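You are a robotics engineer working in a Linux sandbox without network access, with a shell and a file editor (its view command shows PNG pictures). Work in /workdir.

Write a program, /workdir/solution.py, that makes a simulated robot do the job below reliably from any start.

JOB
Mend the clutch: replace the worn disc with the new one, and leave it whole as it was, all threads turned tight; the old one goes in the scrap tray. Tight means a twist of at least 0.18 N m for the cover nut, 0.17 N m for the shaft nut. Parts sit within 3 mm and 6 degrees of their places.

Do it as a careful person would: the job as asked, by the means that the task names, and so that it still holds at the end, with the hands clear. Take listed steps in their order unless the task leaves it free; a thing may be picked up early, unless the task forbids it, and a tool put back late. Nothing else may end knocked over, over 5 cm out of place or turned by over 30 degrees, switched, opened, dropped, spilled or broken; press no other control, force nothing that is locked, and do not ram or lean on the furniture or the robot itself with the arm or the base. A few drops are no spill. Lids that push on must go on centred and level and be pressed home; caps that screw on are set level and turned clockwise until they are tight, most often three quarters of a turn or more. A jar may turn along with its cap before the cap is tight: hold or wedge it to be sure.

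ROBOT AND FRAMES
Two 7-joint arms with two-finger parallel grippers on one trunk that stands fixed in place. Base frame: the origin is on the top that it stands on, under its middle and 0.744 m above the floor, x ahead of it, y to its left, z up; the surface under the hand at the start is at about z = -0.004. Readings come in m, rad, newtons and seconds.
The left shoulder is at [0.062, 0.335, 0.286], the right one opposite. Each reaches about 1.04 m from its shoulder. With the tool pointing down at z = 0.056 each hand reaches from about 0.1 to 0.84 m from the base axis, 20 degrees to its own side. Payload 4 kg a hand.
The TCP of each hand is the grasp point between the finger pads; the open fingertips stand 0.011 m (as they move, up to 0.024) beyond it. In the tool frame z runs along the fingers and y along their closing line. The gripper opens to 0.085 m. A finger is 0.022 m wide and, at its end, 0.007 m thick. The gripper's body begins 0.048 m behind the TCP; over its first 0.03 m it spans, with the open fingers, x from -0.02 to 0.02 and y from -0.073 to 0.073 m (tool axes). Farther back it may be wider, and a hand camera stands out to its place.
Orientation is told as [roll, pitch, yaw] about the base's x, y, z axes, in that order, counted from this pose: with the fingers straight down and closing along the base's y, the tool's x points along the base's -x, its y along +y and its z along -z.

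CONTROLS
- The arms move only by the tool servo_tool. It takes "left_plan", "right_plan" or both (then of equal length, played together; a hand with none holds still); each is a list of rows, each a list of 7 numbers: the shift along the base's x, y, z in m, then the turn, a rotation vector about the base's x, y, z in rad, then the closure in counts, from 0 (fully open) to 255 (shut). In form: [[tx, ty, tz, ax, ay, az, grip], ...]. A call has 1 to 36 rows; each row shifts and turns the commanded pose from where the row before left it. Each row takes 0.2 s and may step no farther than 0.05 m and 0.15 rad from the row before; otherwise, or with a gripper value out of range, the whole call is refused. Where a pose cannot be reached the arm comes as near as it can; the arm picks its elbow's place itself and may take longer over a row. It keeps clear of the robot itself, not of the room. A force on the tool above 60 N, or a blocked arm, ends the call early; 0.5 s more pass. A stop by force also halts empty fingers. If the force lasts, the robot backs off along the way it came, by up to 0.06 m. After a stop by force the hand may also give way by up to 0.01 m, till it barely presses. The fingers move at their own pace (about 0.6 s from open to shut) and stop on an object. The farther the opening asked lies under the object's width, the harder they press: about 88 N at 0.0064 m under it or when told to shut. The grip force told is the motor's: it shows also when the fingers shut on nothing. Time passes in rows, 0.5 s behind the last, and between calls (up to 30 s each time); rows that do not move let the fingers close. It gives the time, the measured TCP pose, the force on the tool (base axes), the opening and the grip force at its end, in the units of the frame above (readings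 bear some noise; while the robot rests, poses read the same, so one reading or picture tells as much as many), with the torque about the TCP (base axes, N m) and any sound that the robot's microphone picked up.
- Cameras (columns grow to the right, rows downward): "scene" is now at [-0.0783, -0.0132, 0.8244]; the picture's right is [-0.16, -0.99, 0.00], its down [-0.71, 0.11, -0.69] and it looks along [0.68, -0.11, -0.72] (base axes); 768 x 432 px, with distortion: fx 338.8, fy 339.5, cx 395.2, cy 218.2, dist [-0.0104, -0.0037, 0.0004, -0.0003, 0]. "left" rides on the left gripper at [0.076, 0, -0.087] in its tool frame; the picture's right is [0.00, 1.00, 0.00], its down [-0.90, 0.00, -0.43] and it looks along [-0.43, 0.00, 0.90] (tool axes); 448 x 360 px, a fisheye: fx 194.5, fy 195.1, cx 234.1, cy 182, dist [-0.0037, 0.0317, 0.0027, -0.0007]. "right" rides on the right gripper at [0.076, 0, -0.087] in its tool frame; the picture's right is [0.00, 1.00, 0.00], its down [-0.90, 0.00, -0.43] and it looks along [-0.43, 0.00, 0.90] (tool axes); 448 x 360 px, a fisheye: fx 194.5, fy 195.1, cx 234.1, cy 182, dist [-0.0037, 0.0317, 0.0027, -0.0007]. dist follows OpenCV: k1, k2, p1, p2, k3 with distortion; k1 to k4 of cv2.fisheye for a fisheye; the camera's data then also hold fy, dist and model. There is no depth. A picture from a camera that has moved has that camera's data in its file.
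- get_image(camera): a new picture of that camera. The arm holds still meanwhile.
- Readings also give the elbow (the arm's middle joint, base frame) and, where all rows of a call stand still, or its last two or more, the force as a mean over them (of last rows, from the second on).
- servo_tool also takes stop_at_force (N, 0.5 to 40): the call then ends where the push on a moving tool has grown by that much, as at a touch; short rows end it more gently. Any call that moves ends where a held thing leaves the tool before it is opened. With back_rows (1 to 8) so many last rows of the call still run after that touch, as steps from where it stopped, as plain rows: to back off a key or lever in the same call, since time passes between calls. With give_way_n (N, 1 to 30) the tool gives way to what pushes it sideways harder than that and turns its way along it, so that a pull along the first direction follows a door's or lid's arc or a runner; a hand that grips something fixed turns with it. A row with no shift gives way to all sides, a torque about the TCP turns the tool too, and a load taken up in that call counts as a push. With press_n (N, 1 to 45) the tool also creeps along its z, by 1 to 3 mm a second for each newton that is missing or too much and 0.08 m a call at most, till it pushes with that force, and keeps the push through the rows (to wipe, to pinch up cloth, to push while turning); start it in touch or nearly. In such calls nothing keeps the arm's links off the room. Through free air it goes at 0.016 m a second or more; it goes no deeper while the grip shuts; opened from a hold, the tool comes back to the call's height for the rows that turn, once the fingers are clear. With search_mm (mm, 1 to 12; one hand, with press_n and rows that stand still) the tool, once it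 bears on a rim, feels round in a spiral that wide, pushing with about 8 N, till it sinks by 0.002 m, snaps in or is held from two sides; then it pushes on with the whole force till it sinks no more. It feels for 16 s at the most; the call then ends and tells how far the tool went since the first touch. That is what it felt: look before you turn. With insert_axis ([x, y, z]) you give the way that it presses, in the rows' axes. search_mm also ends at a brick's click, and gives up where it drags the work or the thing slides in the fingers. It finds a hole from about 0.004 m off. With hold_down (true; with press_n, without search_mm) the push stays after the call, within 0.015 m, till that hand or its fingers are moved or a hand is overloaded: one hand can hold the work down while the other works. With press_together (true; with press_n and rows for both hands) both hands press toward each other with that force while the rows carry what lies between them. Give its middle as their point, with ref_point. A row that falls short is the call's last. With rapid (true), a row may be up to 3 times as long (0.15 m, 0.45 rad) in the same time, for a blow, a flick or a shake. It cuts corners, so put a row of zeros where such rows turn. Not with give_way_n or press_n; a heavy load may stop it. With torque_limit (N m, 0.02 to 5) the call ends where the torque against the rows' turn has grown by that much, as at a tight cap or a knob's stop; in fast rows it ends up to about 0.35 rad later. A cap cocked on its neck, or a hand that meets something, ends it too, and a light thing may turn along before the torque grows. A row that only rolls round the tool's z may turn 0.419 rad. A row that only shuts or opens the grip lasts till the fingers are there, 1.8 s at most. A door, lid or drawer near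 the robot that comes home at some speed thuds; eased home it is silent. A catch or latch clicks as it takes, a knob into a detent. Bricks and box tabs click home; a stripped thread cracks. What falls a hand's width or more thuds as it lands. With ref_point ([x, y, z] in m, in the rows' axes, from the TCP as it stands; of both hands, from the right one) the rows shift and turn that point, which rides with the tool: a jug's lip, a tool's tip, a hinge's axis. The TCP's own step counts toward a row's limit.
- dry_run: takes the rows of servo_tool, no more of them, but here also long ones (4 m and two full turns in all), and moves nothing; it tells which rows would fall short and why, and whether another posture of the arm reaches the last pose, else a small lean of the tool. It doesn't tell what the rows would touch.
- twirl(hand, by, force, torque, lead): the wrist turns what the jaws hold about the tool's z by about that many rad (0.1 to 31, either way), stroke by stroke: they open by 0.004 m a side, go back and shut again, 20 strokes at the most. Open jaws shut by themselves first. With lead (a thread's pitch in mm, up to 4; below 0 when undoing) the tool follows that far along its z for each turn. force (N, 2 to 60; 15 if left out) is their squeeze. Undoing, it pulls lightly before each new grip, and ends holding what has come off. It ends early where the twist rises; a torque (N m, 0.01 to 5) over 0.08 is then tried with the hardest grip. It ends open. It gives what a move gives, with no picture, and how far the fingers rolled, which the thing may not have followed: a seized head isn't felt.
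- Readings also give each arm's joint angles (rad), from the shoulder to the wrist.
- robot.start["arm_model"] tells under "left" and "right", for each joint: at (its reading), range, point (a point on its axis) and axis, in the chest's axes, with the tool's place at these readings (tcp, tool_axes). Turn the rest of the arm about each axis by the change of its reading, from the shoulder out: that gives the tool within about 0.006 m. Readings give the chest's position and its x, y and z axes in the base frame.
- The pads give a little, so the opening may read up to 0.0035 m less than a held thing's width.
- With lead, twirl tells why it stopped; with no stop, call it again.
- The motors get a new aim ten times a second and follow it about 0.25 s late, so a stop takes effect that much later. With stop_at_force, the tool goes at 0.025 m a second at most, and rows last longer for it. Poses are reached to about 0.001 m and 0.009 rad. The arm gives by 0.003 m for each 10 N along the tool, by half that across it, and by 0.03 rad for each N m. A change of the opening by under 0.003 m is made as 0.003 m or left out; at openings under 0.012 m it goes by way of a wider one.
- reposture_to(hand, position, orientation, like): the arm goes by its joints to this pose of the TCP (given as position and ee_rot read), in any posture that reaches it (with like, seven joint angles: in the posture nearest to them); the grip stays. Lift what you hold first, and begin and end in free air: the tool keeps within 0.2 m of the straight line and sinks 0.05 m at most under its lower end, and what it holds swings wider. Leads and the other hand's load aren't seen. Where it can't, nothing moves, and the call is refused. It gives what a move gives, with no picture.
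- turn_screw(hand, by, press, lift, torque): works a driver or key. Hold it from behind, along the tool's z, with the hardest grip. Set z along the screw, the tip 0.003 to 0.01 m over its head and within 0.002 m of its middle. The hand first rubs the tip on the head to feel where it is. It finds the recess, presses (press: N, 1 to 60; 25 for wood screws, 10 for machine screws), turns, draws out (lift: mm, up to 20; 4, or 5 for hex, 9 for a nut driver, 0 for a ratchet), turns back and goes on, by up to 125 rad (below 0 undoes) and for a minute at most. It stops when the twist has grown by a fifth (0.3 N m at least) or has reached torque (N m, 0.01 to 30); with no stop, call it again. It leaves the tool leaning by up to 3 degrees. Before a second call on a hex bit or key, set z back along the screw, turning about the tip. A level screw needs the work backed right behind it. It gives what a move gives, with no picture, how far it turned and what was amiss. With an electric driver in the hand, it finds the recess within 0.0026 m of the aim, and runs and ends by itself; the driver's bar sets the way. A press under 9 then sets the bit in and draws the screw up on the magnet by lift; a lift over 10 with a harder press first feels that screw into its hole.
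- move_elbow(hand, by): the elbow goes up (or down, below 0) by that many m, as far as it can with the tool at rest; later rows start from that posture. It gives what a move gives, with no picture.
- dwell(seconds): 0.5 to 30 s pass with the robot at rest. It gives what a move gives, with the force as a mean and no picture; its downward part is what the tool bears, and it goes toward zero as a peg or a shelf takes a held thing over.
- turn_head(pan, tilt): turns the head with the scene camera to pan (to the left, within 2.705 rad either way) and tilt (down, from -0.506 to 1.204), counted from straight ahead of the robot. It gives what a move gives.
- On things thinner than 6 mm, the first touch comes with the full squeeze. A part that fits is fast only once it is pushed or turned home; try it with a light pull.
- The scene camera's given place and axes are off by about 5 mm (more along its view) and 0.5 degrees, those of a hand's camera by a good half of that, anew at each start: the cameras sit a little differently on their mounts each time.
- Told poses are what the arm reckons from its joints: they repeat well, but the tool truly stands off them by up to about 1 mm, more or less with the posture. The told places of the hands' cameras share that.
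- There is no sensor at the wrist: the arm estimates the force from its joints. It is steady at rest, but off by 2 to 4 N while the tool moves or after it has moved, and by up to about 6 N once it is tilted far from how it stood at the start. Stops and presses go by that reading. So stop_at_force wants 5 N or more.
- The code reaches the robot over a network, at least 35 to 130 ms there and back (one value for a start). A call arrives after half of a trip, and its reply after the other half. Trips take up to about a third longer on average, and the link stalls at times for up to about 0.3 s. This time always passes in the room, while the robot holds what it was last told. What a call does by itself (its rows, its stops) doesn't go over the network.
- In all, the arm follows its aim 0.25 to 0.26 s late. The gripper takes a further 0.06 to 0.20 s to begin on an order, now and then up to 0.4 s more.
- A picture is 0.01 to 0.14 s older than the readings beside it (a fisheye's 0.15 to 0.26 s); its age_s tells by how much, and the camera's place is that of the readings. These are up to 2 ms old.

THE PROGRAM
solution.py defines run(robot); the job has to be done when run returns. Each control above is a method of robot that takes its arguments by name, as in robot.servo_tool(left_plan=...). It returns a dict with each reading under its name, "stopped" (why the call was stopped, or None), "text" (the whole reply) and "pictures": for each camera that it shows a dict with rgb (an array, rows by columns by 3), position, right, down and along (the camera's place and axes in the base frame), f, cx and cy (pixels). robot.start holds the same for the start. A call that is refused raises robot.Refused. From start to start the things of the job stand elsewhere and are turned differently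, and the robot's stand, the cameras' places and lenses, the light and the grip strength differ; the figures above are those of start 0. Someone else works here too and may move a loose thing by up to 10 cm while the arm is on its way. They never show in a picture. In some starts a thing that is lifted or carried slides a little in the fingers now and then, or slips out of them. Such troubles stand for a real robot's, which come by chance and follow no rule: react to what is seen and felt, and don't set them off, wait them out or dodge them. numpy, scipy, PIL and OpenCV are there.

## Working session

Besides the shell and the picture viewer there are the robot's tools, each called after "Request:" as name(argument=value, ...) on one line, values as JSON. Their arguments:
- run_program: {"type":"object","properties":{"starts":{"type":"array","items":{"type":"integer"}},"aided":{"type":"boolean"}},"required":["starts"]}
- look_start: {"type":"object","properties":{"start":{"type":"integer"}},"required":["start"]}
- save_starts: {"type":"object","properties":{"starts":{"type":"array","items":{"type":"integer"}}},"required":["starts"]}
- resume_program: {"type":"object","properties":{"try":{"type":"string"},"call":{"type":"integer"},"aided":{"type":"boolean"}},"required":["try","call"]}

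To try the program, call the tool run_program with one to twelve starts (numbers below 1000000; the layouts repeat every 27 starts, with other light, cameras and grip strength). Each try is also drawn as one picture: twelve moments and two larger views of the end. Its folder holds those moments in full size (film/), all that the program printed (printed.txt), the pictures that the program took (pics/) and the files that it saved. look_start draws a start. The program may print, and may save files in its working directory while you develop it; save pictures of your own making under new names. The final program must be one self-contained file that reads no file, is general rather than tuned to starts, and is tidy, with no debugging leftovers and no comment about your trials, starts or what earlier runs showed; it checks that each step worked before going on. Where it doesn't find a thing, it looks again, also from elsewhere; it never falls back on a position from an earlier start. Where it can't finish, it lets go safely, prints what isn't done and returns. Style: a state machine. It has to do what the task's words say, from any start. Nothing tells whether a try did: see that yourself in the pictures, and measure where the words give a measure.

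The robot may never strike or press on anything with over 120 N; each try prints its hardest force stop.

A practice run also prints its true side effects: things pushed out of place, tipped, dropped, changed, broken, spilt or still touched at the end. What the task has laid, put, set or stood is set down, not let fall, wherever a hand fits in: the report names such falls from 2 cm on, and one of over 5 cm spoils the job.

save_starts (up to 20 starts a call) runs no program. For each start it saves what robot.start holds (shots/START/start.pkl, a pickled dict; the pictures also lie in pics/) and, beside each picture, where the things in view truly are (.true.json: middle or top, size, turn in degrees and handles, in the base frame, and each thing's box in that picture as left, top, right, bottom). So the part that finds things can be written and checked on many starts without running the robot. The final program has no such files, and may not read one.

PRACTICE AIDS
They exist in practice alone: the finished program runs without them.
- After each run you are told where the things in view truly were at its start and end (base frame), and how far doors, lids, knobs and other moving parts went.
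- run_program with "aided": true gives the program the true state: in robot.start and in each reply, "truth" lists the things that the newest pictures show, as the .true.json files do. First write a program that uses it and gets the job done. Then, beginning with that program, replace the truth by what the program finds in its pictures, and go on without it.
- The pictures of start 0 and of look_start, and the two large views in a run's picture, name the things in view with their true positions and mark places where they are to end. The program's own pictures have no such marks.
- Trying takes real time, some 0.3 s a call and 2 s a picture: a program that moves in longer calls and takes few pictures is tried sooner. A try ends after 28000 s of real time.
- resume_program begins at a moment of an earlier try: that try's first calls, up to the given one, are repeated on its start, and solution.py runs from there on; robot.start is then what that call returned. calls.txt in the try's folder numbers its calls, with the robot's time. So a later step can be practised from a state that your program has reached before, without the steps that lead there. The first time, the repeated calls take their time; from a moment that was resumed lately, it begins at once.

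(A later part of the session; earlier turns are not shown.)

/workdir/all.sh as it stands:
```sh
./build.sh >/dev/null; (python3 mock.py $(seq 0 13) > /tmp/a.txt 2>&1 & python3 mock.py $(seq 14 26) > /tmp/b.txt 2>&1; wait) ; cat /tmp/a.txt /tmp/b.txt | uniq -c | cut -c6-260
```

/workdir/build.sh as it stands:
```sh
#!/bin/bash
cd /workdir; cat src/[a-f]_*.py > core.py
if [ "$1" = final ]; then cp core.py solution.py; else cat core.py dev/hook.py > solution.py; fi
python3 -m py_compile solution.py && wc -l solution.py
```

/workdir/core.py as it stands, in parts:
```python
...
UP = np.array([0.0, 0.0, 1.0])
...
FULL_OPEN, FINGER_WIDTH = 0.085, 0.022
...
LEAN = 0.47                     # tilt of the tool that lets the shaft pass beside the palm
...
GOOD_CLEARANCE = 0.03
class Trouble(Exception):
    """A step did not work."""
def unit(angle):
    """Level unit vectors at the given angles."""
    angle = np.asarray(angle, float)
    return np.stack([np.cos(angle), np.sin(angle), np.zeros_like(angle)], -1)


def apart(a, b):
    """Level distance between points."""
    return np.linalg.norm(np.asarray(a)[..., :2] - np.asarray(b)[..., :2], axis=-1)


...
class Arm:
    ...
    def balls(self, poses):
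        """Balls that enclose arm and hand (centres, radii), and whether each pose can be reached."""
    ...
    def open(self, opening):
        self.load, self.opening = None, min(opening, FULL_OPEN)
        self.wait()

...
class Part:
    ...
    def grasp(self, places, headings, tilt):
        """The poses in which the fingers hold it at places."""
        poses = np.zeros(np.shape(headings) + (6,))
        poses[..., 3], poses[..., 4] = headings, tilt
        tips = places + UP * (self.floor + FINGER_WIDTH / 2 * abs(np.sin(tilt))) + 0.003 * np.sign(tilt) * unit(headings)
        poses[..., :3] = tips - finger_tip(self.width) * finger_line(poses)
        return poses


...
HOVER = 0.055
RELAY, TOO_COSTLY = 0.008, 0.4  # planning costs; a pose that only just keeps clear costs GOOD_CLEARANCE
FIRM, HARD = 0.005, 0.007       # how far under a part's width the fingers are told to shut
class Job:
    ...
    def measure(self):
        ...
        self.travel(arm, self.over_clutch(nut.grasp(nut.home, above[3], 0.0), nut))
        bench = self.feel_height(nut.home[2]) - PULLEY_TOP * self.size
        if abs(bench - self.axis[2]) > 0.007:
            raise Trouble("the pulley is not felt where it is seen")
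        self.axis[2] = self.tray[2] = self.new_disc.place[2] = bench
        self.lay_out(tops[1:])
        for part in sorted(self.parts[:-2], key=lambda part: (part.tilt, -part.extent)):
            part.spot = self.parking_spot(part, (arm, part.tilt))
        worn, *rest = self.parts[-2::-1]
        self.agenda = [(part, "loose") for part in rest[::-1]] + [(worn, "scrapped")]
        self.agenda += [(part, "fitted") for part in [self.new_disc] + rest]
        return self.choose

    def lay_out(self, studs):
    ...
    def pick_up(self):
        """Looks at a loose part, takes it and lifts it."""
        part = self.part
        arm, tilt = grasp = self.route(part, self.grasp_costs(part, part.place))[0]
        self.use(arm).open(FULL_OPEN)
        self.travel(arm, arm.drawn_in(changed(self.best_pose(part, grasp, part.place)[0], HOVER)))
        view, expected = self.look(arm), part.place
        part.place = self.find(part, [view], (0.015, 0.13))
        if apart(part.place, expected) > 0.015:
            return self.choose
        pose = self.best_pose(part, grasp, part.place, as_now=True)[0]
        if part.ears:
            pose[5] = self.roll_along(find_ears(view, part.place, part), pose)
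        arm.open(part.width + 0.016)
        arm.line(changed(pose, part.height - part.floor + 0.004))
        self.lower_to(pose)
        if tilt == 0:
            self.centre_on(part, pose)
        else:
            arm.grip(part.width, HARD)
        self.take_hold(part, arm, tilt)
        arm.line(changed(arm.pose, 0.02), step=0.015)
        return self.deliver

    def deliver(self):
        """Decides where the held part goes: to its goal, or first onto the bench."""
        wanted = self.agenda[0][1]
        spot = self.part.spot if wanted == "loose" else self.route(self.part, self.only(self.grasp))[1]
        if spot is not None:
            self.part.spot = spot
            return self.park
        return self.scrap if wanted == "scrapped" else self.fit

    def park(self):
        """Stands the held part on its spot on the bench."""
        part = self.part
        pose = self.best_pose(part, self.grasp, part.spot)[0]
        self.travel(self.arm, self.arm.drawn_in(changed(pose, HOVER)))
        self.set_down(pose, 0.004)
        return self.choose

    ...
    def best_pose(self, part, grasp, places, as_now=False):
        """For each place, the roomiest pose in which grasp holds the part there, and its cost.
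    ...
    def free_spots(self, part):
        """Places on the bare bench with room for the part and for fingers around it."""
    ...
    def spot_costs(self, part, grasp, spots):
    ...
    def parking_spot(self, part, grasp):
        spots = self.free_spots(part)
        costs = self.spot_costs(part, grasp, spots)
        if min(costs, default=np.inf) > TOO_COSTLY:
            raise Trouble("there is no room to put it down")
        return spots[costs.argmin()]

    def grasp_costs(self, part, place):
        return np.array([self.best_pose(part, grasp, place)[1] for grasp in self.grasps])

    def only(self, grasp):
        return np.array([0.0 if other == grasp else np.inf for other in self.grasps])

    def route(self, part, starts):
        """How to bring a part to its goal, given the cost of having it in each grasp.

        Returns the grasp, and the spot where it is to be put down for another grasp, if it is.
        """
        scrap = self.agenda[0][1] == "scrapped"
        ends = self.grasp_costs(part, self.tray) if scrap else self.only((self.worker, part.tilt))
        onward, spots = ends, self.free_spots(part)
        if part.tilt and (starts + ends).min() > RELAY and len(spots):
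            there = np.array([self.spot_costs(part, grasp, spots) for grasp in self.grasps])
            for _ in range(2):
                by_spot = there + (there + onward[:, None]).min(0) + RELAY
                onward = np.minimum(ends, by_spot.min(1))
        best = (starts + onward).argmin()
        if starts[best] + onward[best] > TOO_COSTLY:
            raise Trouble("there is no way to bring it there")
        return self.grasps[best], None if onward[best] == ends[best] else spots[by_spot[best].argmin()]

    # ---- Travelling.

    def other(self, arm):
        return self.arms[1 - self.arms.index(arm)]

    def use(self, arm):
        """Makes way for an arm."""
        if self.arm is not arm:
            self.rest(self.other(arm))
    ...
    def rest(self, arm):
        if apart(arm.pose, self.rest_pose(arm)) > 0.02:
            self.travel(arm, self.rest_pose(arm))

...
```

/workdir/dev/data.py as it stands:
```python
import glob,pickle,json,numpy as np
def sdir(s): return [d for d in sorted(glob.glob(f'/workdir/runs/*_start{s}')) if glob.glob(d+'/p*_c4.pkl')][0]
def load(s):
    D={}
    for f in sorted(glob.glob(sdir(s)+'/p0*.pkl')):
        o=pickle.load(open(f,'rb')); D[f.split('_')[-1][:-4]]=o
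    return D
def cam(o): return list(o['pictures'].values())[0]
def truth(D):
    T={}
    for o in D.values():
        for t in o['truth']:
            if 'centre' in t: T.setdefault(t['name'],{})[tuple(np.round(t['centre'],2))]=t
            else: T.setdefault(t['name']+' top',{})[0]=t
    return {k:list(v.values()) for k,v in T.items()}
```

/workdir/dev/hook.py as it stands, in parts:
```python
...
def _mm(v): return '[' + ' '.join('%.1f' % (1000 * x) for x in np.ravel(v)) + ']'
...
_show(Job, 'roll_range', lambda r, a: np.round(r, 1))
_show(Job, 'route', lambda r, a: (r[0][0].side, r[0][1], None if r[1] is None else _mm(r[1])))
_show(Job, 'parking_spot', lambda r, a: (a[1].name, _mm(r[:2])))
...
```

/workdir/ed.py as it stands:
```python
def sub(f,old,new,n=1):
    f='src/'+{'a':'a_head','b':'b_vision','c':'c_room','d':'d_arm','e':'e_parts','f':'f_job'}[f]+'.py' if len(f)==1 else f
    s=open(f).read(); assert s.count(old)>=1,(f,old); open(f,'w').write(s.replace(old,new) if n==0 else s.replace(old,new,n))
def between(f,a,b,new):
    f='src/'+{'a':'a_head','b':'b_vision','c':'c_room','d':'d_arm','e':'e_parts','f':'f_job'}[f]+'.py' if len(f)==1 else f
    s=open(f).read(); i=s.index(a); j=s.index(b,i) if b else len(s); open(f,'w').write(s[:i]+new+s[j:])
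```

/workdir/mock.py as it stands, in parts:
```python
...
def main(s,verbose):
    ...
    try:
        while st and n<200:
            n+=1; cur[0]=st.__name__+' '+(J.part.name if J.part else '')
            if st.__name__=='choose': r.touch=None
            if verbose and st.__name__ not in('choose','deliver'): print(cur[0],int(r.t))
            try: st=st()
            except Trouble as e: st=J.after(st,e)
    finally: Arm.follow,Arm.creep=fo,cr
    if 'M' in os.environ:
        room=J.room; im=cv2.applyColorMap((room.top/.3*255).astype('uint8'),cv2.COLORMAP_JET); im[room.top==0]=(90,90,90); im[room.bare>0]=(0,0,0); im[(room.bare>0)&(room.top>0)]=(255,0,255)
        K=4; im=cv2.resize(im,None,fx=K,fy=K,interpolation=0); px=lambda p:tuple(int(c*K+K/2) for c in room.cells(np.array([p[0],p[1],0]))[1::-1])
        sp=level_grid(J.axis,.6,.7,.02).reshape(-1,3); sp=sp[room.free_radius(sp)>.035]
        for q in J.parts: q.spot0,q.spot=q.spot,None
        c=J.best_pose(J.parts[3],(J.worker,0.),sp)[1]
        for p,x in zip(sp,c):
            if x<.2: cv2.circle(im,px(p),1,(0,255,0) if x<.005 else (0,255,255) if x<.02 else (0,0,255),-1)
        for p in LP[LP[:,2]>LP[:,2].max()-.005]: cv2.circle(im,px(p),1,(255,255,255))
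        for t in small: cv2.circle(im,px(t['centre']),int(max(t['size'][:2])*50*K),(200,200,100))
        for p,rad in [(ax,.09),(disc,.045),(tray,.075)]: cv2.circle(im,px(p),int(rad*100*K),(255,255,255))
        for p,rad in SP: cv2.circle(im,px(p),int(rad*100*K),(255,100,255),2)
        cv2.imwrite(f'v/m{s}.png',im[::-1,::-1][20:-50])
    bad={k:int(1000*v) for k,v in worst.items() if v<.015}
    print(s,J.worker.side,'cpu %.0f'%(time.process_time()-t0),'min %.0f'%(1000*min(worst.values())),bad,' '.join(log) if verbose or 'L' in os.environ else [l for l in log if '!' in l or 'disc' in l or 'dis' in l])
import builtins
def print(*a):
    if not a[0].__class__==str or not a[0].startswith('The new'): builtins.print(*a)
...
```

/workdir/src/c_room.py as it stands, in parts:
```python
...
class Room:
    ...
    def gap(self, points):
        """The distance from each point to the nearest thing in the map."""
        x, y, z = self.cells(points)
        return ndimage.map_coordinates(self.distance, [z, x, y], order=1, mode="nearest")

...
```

View /workdir/v/a.png

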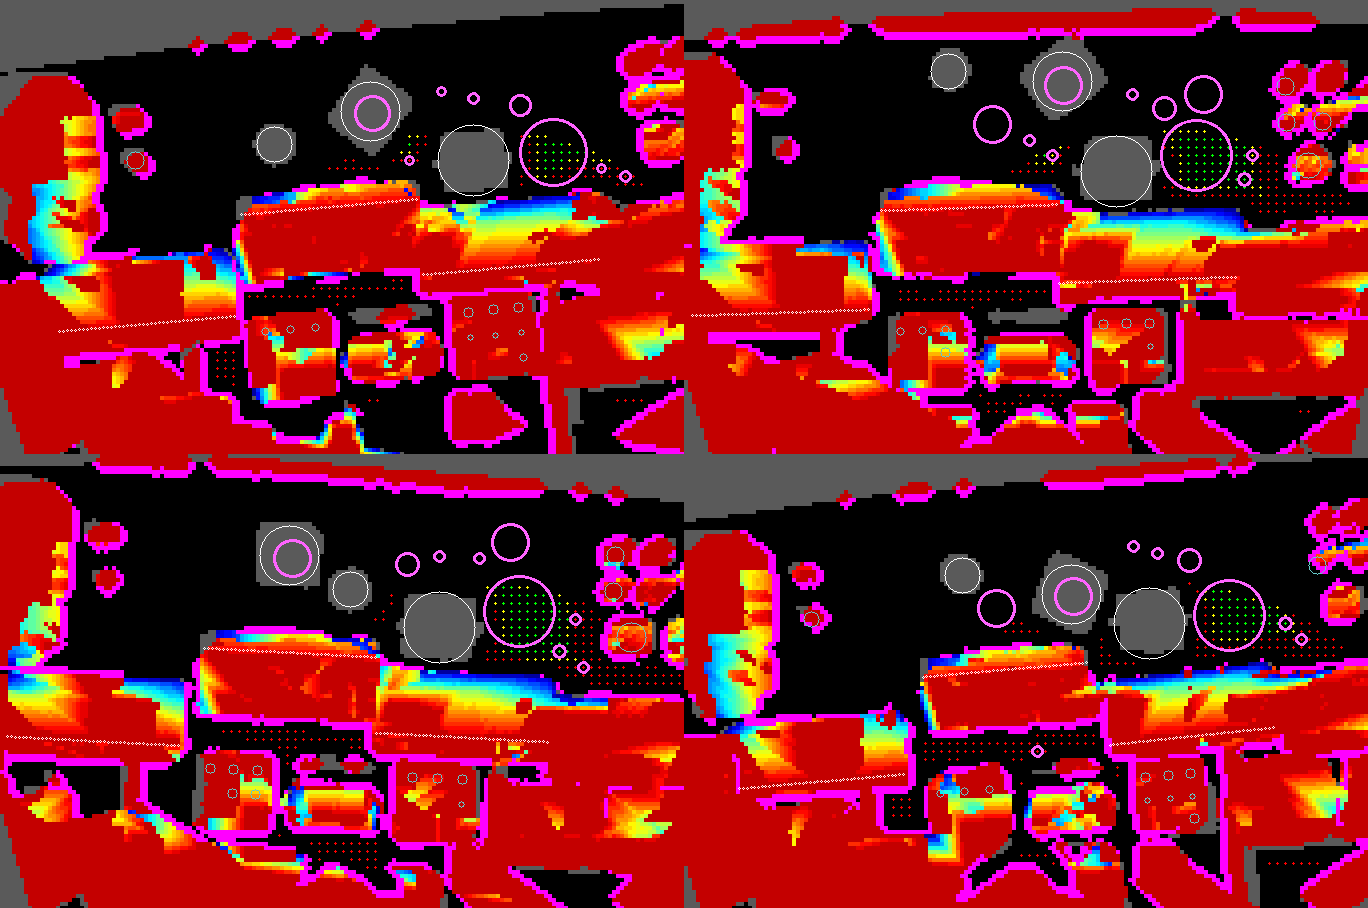

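```bash
cd /workdir && V=1 python3 mock.py 16 2 | grep true | cut -c1-150; python3 - <<'E'
exec(open('ed.py').read())
sub('f','''        costs = self.spot_costs(part, grasp, spots)
        if min(''','''        shared = apart(spots, self.other(grasp[0]).shoulder) < 0.95      # kept free for handing over
        costs = self.spot_costs(part, grasp, spots) + 0.01 * shared
        if min(''')
E
./build.sh;  V=1 python3 mock.py 16 2 5 15| grep -E 'true|cpu' | cut -c1-350
```

```text
    right true -9 map -11 row 0 of 1 ball 8 [ 0.605 -0.066  0.302] [0.84 0.12 0.03 0.8  0.68 0.  ]
    right true 3 map -1 row 0 of 2 ball 8 [ 0.605 -0.066  0.315] [0.84 0.12 0.05 0.8  0.68 0.  ]
    left true 11 map 9 row 0 of 1 ball 8 [0.643 0.22  0.298] [ 0.96  0.16  0.03 -0.2   0.75  0.  ]
    left true 1 map -8 row 0 of 1 ball 8 [0.611 0.108 0.296] [ 0.87 -0.08  0.03 -0.74  0.75  0.  ]
1422 solution.py
    right true -9 map -11 row 0 of 1 ball 8 [ 0.605 -0.066  0.302] [0.84 0.12 0.03 0.8  0.68 0.  ]
    right true 3 map -1 row 0 of 2 ball 8 [ 0.605 -0.066  0.315] [0.84 0.12 0.05 0.8  0.68 0.  ]
16 right cpu 4 min -9 {'scrap worn disc': -9} shaft nuR0.0@0.61,-0.54 pulleyR0.3@0.85,-0.26 spacerR0.3@0.83,-0.36 cover nuR0.0@0.69,-0.58 cover nuR0.0@0.57,-0.60 coverR0.0@0.71,-0.44 springR0.5@0.86,-0.18 worn disR0.5@0.86,-0.09 worn disR0.7@0.84,0.12
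    left true 11 map 9 row 0 of 1 ball 8 [0.643 0.22  0.298] [ 0.96  0.16  0.03 -0.2   0.75  0.  ]
2 right cpu 7 min 11 {'pick_up new disc': 10} shaft nuR0.0@0.62,-0.52 pulleyR0.3@0.84,-0.28 spacerR0.3@0.83,-0.36 cover nuR0.0@0.66,-0.56 cover nuR0.0@0.60,-0.58 coverR0.0@0.74,-0.46 springR0.5@0.85,-0.21 worn disR0.5@0.78,0.06 new discL0.8@0.83,0.24 new discL0.4@0.75,-0.10
5 right cpu 7 min 13 {'park cover nut': 12} shaft nuR0.0@0.66,-0.55 pulleyR0.3@0.83,-0.35 spacerR0.3@0.85,-0.27 cover nuR0.0@0.72,-0.57 cover nuR0.0@0.62,-0.59 coverR0.0@0.72,-0.43 springR0.5@0.89,-0.31 worn disR0.5@0.87,-0.44 worn disR0.6@0.89,-0.09 new discL0.6@0.75,0.04
    left true 11 map 6 row 0 of 1 ball 8 [0.652 0.216 0.317] [ 0.94  0.16  0.03 -0.2   0.61  0.  ]
15 right cpu 6 min 11 {'pick_up new disc': 11, 'park new disc': 14} shaft nuR0.0@0.59,-0.60 pulleyR0.3@0.84,-0.28 spacerR0.3@0.82,-0.38 cover nuR0.0@0.73,-0.10 cover nuR0.0@0.69,-0.62 coverR0.0@0.69,-0.48 springR0.5@0.82,-0.44 worn disR0.5@0.87,-0.06 new discL0.6@0.78,0.13
```

```bash
cd /workdir && python3 - <<'E'
exec(open('ed.py').read())
between('f','        worn, *rest = self.parts','        return self.choose','''        worn, *rest = self.parts[-2::-1]
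        at_once = self.route(worn, self.only((arm, LEAN)), "scrapped")[0] < GOOD_CLEARANCE
        self.agenda = [(part, "loose") for part in rest[::-1]] + [(worn, "scrapped" if at_once else "loose")]
        self.agenda += [(part, "fitted") for part in [self.new_disc] + rest] + [(worn, "scrapped")]
''')
sub('f','''        arm, tilt = grasp = self.route(part, self.grasp_costs(part, part.place))[0]
''','''        cost, grasp, _ = self.route(part, self.grasp_costs(part, part.place), self.agenda[0][1])
        if cost > TOO_COSTLY:
            raise Trouble("it is out of reach")
        arm, tilt = grasp
''')
between('f','        wanted = self.agenda[0][1]\n','    def park','''        part, wanted = self.agenda[0]
        if wanted != "loose":
            part.spot = self.route(part, self.only(self.grasp), wanted)[2]
        elif part.spot is None:
            part.spot = self.parking_spot(part, self.grasp)
        return self.park if part.spot is not None else self.scrap if wanted == "scrapped" else self.fit

''')
between('f','    def route','    # ---- Travelling','''    def route(self, part, starts, wanted):
        """How to get a part fitted or scrapped, given the cost of having it in each grasp.

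        Returns the cost, the grasp, and the spot where it is to be put down for another grasp, if it is.
        """
        ends = self.grasp_costs(part, self.tray) if wanted == "scrapped" else self.only((self.worker, part.tilt))
        onward, spots = ends, self.free_spots(part)
        if (starts + ends).min() > RELAY and len(spots):
            there = np.array([self.spot_costs(part, grasp, spots) for grasp in self.grasps])
            for _ in range(2):
                by_spot = there + (there + onward[:, None]).min(0) + RELAY
                onward = np.minimum(ends, by_spot.min(1))
        best = (starts + onward).argmin()
        spot = None if onward[best] == ends[best] else spots[by_spot[best].argmin()]
        return starts[best] + onward[best], self.grasps[best], spot

''')
sub('f','RELAY, TOO_COSTLY = 0.008, 0.4','RELAY, TOO_COSTLY = 0.012, 0.4')
sub('dev/hook.py',"(r[0][0].side, r[0][1], None if r[1] is None else _mm(r[1]))","(round(float(r[0]), 3), r[1][0].side, r[1][1], None if r[2] is None else _mm(r[2]))")
sub('mock.py',"if '!' in l or 'disc' in l or 'dis' in l])","if '!' in l]+log[7:])")
E
bash all.sh | cut -c1-200
```

```text
 1 0 right cpu 2 min 21 {} ['worn disR0.5@0.76,0.13']
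 1 1 right cpu 9 min 15 {'pick_up new disc': 14} ['worn disR0.5@0.82,-0.08']
 1 2 right cpu 4 min 13 {'pick_up new disc': 12} ['worn disR0.5@0.78,0.06', 'new discL0.7@0.74,-0.09']
 1 3 right cpu 5 min 13 {'pick_up new disc': 12} ['worn disR0.5@0.78,-0.08', 'new discL0.4@0.79,0.11']
 1 4 right cpu 3 min 20 {} ['worn disR0.5@0.85,-0.05']
 1 5 right cpu 10 min 13 {'park cover nut': 12} ['worn disR0.5@0.87,-0.44', 'worn disR0.6@0.89,-0.09', 'new discL0.6@0.75,0.04']
 1 6 right cpu 4 min 30 {} ['worn disR0.5@0.79,0.02', 'worn disL0.4@0.84,0.28']
 1 7 left cpu 8 min 20 {} ['worn disL0.5@0.20,-0.01']
 1 8 right cpu 4 min 37 {} ['worn disR0.5@0.77,-0.06', 'worn disL0.4@0.85,0.15']
 1 9 right cpu 4 min 23 {} ['worn disR0.5@0.82,-0.09', 'new discL0.3@0.77,0.09']
 1 10 right cpu 7 min 29 {} ['worn disR0.5@0.80,-0.05', 'worn disL0.5@0.77,0.23', 'new discR0.7@0.80,-0.11']
 1 11 right cpu 5 min 46 {} ['worn disR0.5@0.80,0.01', 'new discL0.4@0.38,0.12']
 1 12 right cpu 4 min 31 {} ['worn disR0.5@0.80,-0.02', 'new discL0.2@0.40,0.09']
 1 13 right cpu 4 min 23 {} ['worn disR0.5@0.78,-0.10', 'new discL0.3@0.77,0.09']
 1 14 right cpu 5 min 28 {} ['worn disR0.5@0.77,-0.04', 'worn disL0.4@0.86,0.23']
 1 15 right cpu 5 min 11 {'pick_up new disc': 11, 'park new disc': 14} ['worn disR0.5@0.87,-0.06', 'new discL0.6@0.78,0.13']
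 1 16 right cpu 12 min -9 {'scrap worn disc': -9} ['worn disR0.5@0.88,-0.44', 'cover nuR0.5@0.68,-0.44', 'worn disR0.7@0.84,0.12']
 1 17 right cpu 9 min 34 {} ['worn disR0.5@0.74,-0.06', 'cover nuR0.4@0.72,-0.49']
 1 18 right cpu 12 min 33 {} ['worn disR0.5@0.75,-0.12', 'new discL0.2@0.72,0.07', 'cover nuR0.8@0.72,-0.54']
 1 19 right cpu 8 min 24 {} ['worn disR0.5@0.82,-0.05', 'new discL0.3@0.75,0.13', 'cover nuR0.4@0.68,-0.51']
 1 20 right cpu 2 min 22 {} ['worn disR0.5@0.82,0.02']
 1 21 left cpu 3 min 38 {} ['worn disL0.5@0.16,-0.07']
 1 22 right cpu 4 min 38 {} ['worn disR0.5@0.78,0.08']
 1 23 right cpu 5 min 26 {} ['worn disR0.5@0.80,0.00', 'new discL0.2@0.74,0.19']
 1 24 right cpu 2 min 34 {} ['worn disR0.5@0.74,0.16']
 1 25 right cpu 4 min 27 {} ['worn disR0.5@0.17,0.07']
 1 26 right cpu 10 min 38 {} ['worn disR0.5@0.86,-0.51', 'worn disR0.5@0.86,-0.03', 'worn disL0.6@0.83,0.15']
```

```bash
cd /workdir && python3 - <<'E'
exec(open('ed.py').read())
sub('f','''        if (starts + ends).min() > RELAY and len(spots):''','''        toll = RELAY * (1 if part.tilt else 3)
        if (starts + ends).min() > toll and len(spots):''')
sub('f','.min(0) + RELAY','.min(0) + toll')
sub('e','''        tips = places + UP * (self.floor + FINGER_WIDTH / 2 * abs(np.sin(tilt))) + 0.003 * np.sign(tilt) * unit(headings)
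''','''        beyond = np.sign(tilt) * max(0.003, 0.0064 * abs(tilt))
        tips = places + UP * (self.floor + FINGER_WIDTH / 2 * abs(np.sin(tilt))) + beyond * unit(headings)
''')
sub('mock.py',"    if 'M' in os.environ:","""    if 'C' in os.environ:
        w=J.parts[-2]
        for g in J.grasps:
            P,c=J.best_pose(w,g,tray); cc,rad,ok=g[0].balls(P)
            if c<.3: sp=J.free_spots(w); sc=J.spot_costs(w,g,sp); oc=np.min([J.spot_costs(w,h,sp) for h in J.grasps if h[0] is not g[0]],0); k=(sc+oc).argmin(); print(g[0].side,g[1],'%.3f'%c,'map %.0f true %.0f'%(1000*(J.room.gap(cc)-rad).min(),1000*(tree.query(cc)[0]-rad).min()),sp[k].round(2),sc[k].round(3),oc[k].round(3))
    if 'M' in os.environ:""")
E
./build.sh; C=1 python3 mock.py 16
```

```text
1426 solution.py
left 0.3 0.014 map 10 true 41 [ 0.73  0.26 -0.  ] 0.01 0.104
left 0.38 0.000 map 33 true 48 [ 0.73  0.26 -0.  ] 0.012 0.104
left 0.47 0.000 map 35 true 39 [ 0.73  0.26 -0.  ] 0.017 0.104
left 0.54 0.001 map 29 true 32 [ 0.73  0.26 -0.  ] 0.017 0.104
left 0.61 0.006 map 18 true 25 [ 0.81 -0.14 -0.  ] 0.034 0.003
left 0.68 0.024 map 4 true 1 [ 0.83 -0.12 -0.  ] 0.051 0.002
left 0.75 0.047 map -7 true 5 [ 0.89 -0.04 -0.  ] 0.063 0.003
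left 0.85 0.049 map -7 true -10 [ 0.91 -0.04 -0.  ] 0.099 0.004
right 0.68 0.064 map -13 true -10 [ 0.87 -0.06 -0.  ] 0.005 0.049
right 0.75 0.069 map -15 true -12 [ 0.87 -0.06 -0.  ] 0.005 0.049
right 0.85 0.071 map -15 true 5 [ 0.87 -0.06 -0.  ] 0.006 0.049
16 right cpu 18 min 2 {'pick_up worn disc': 1} ['worn disR0.5@0.88,-0.44', 'worn disR0.5@0.81,-0.15', 'worn disL0.6@0.85,0.14']
```

```bash
cd /workdir
./build.sh
```

```text
1426 solution.py
```

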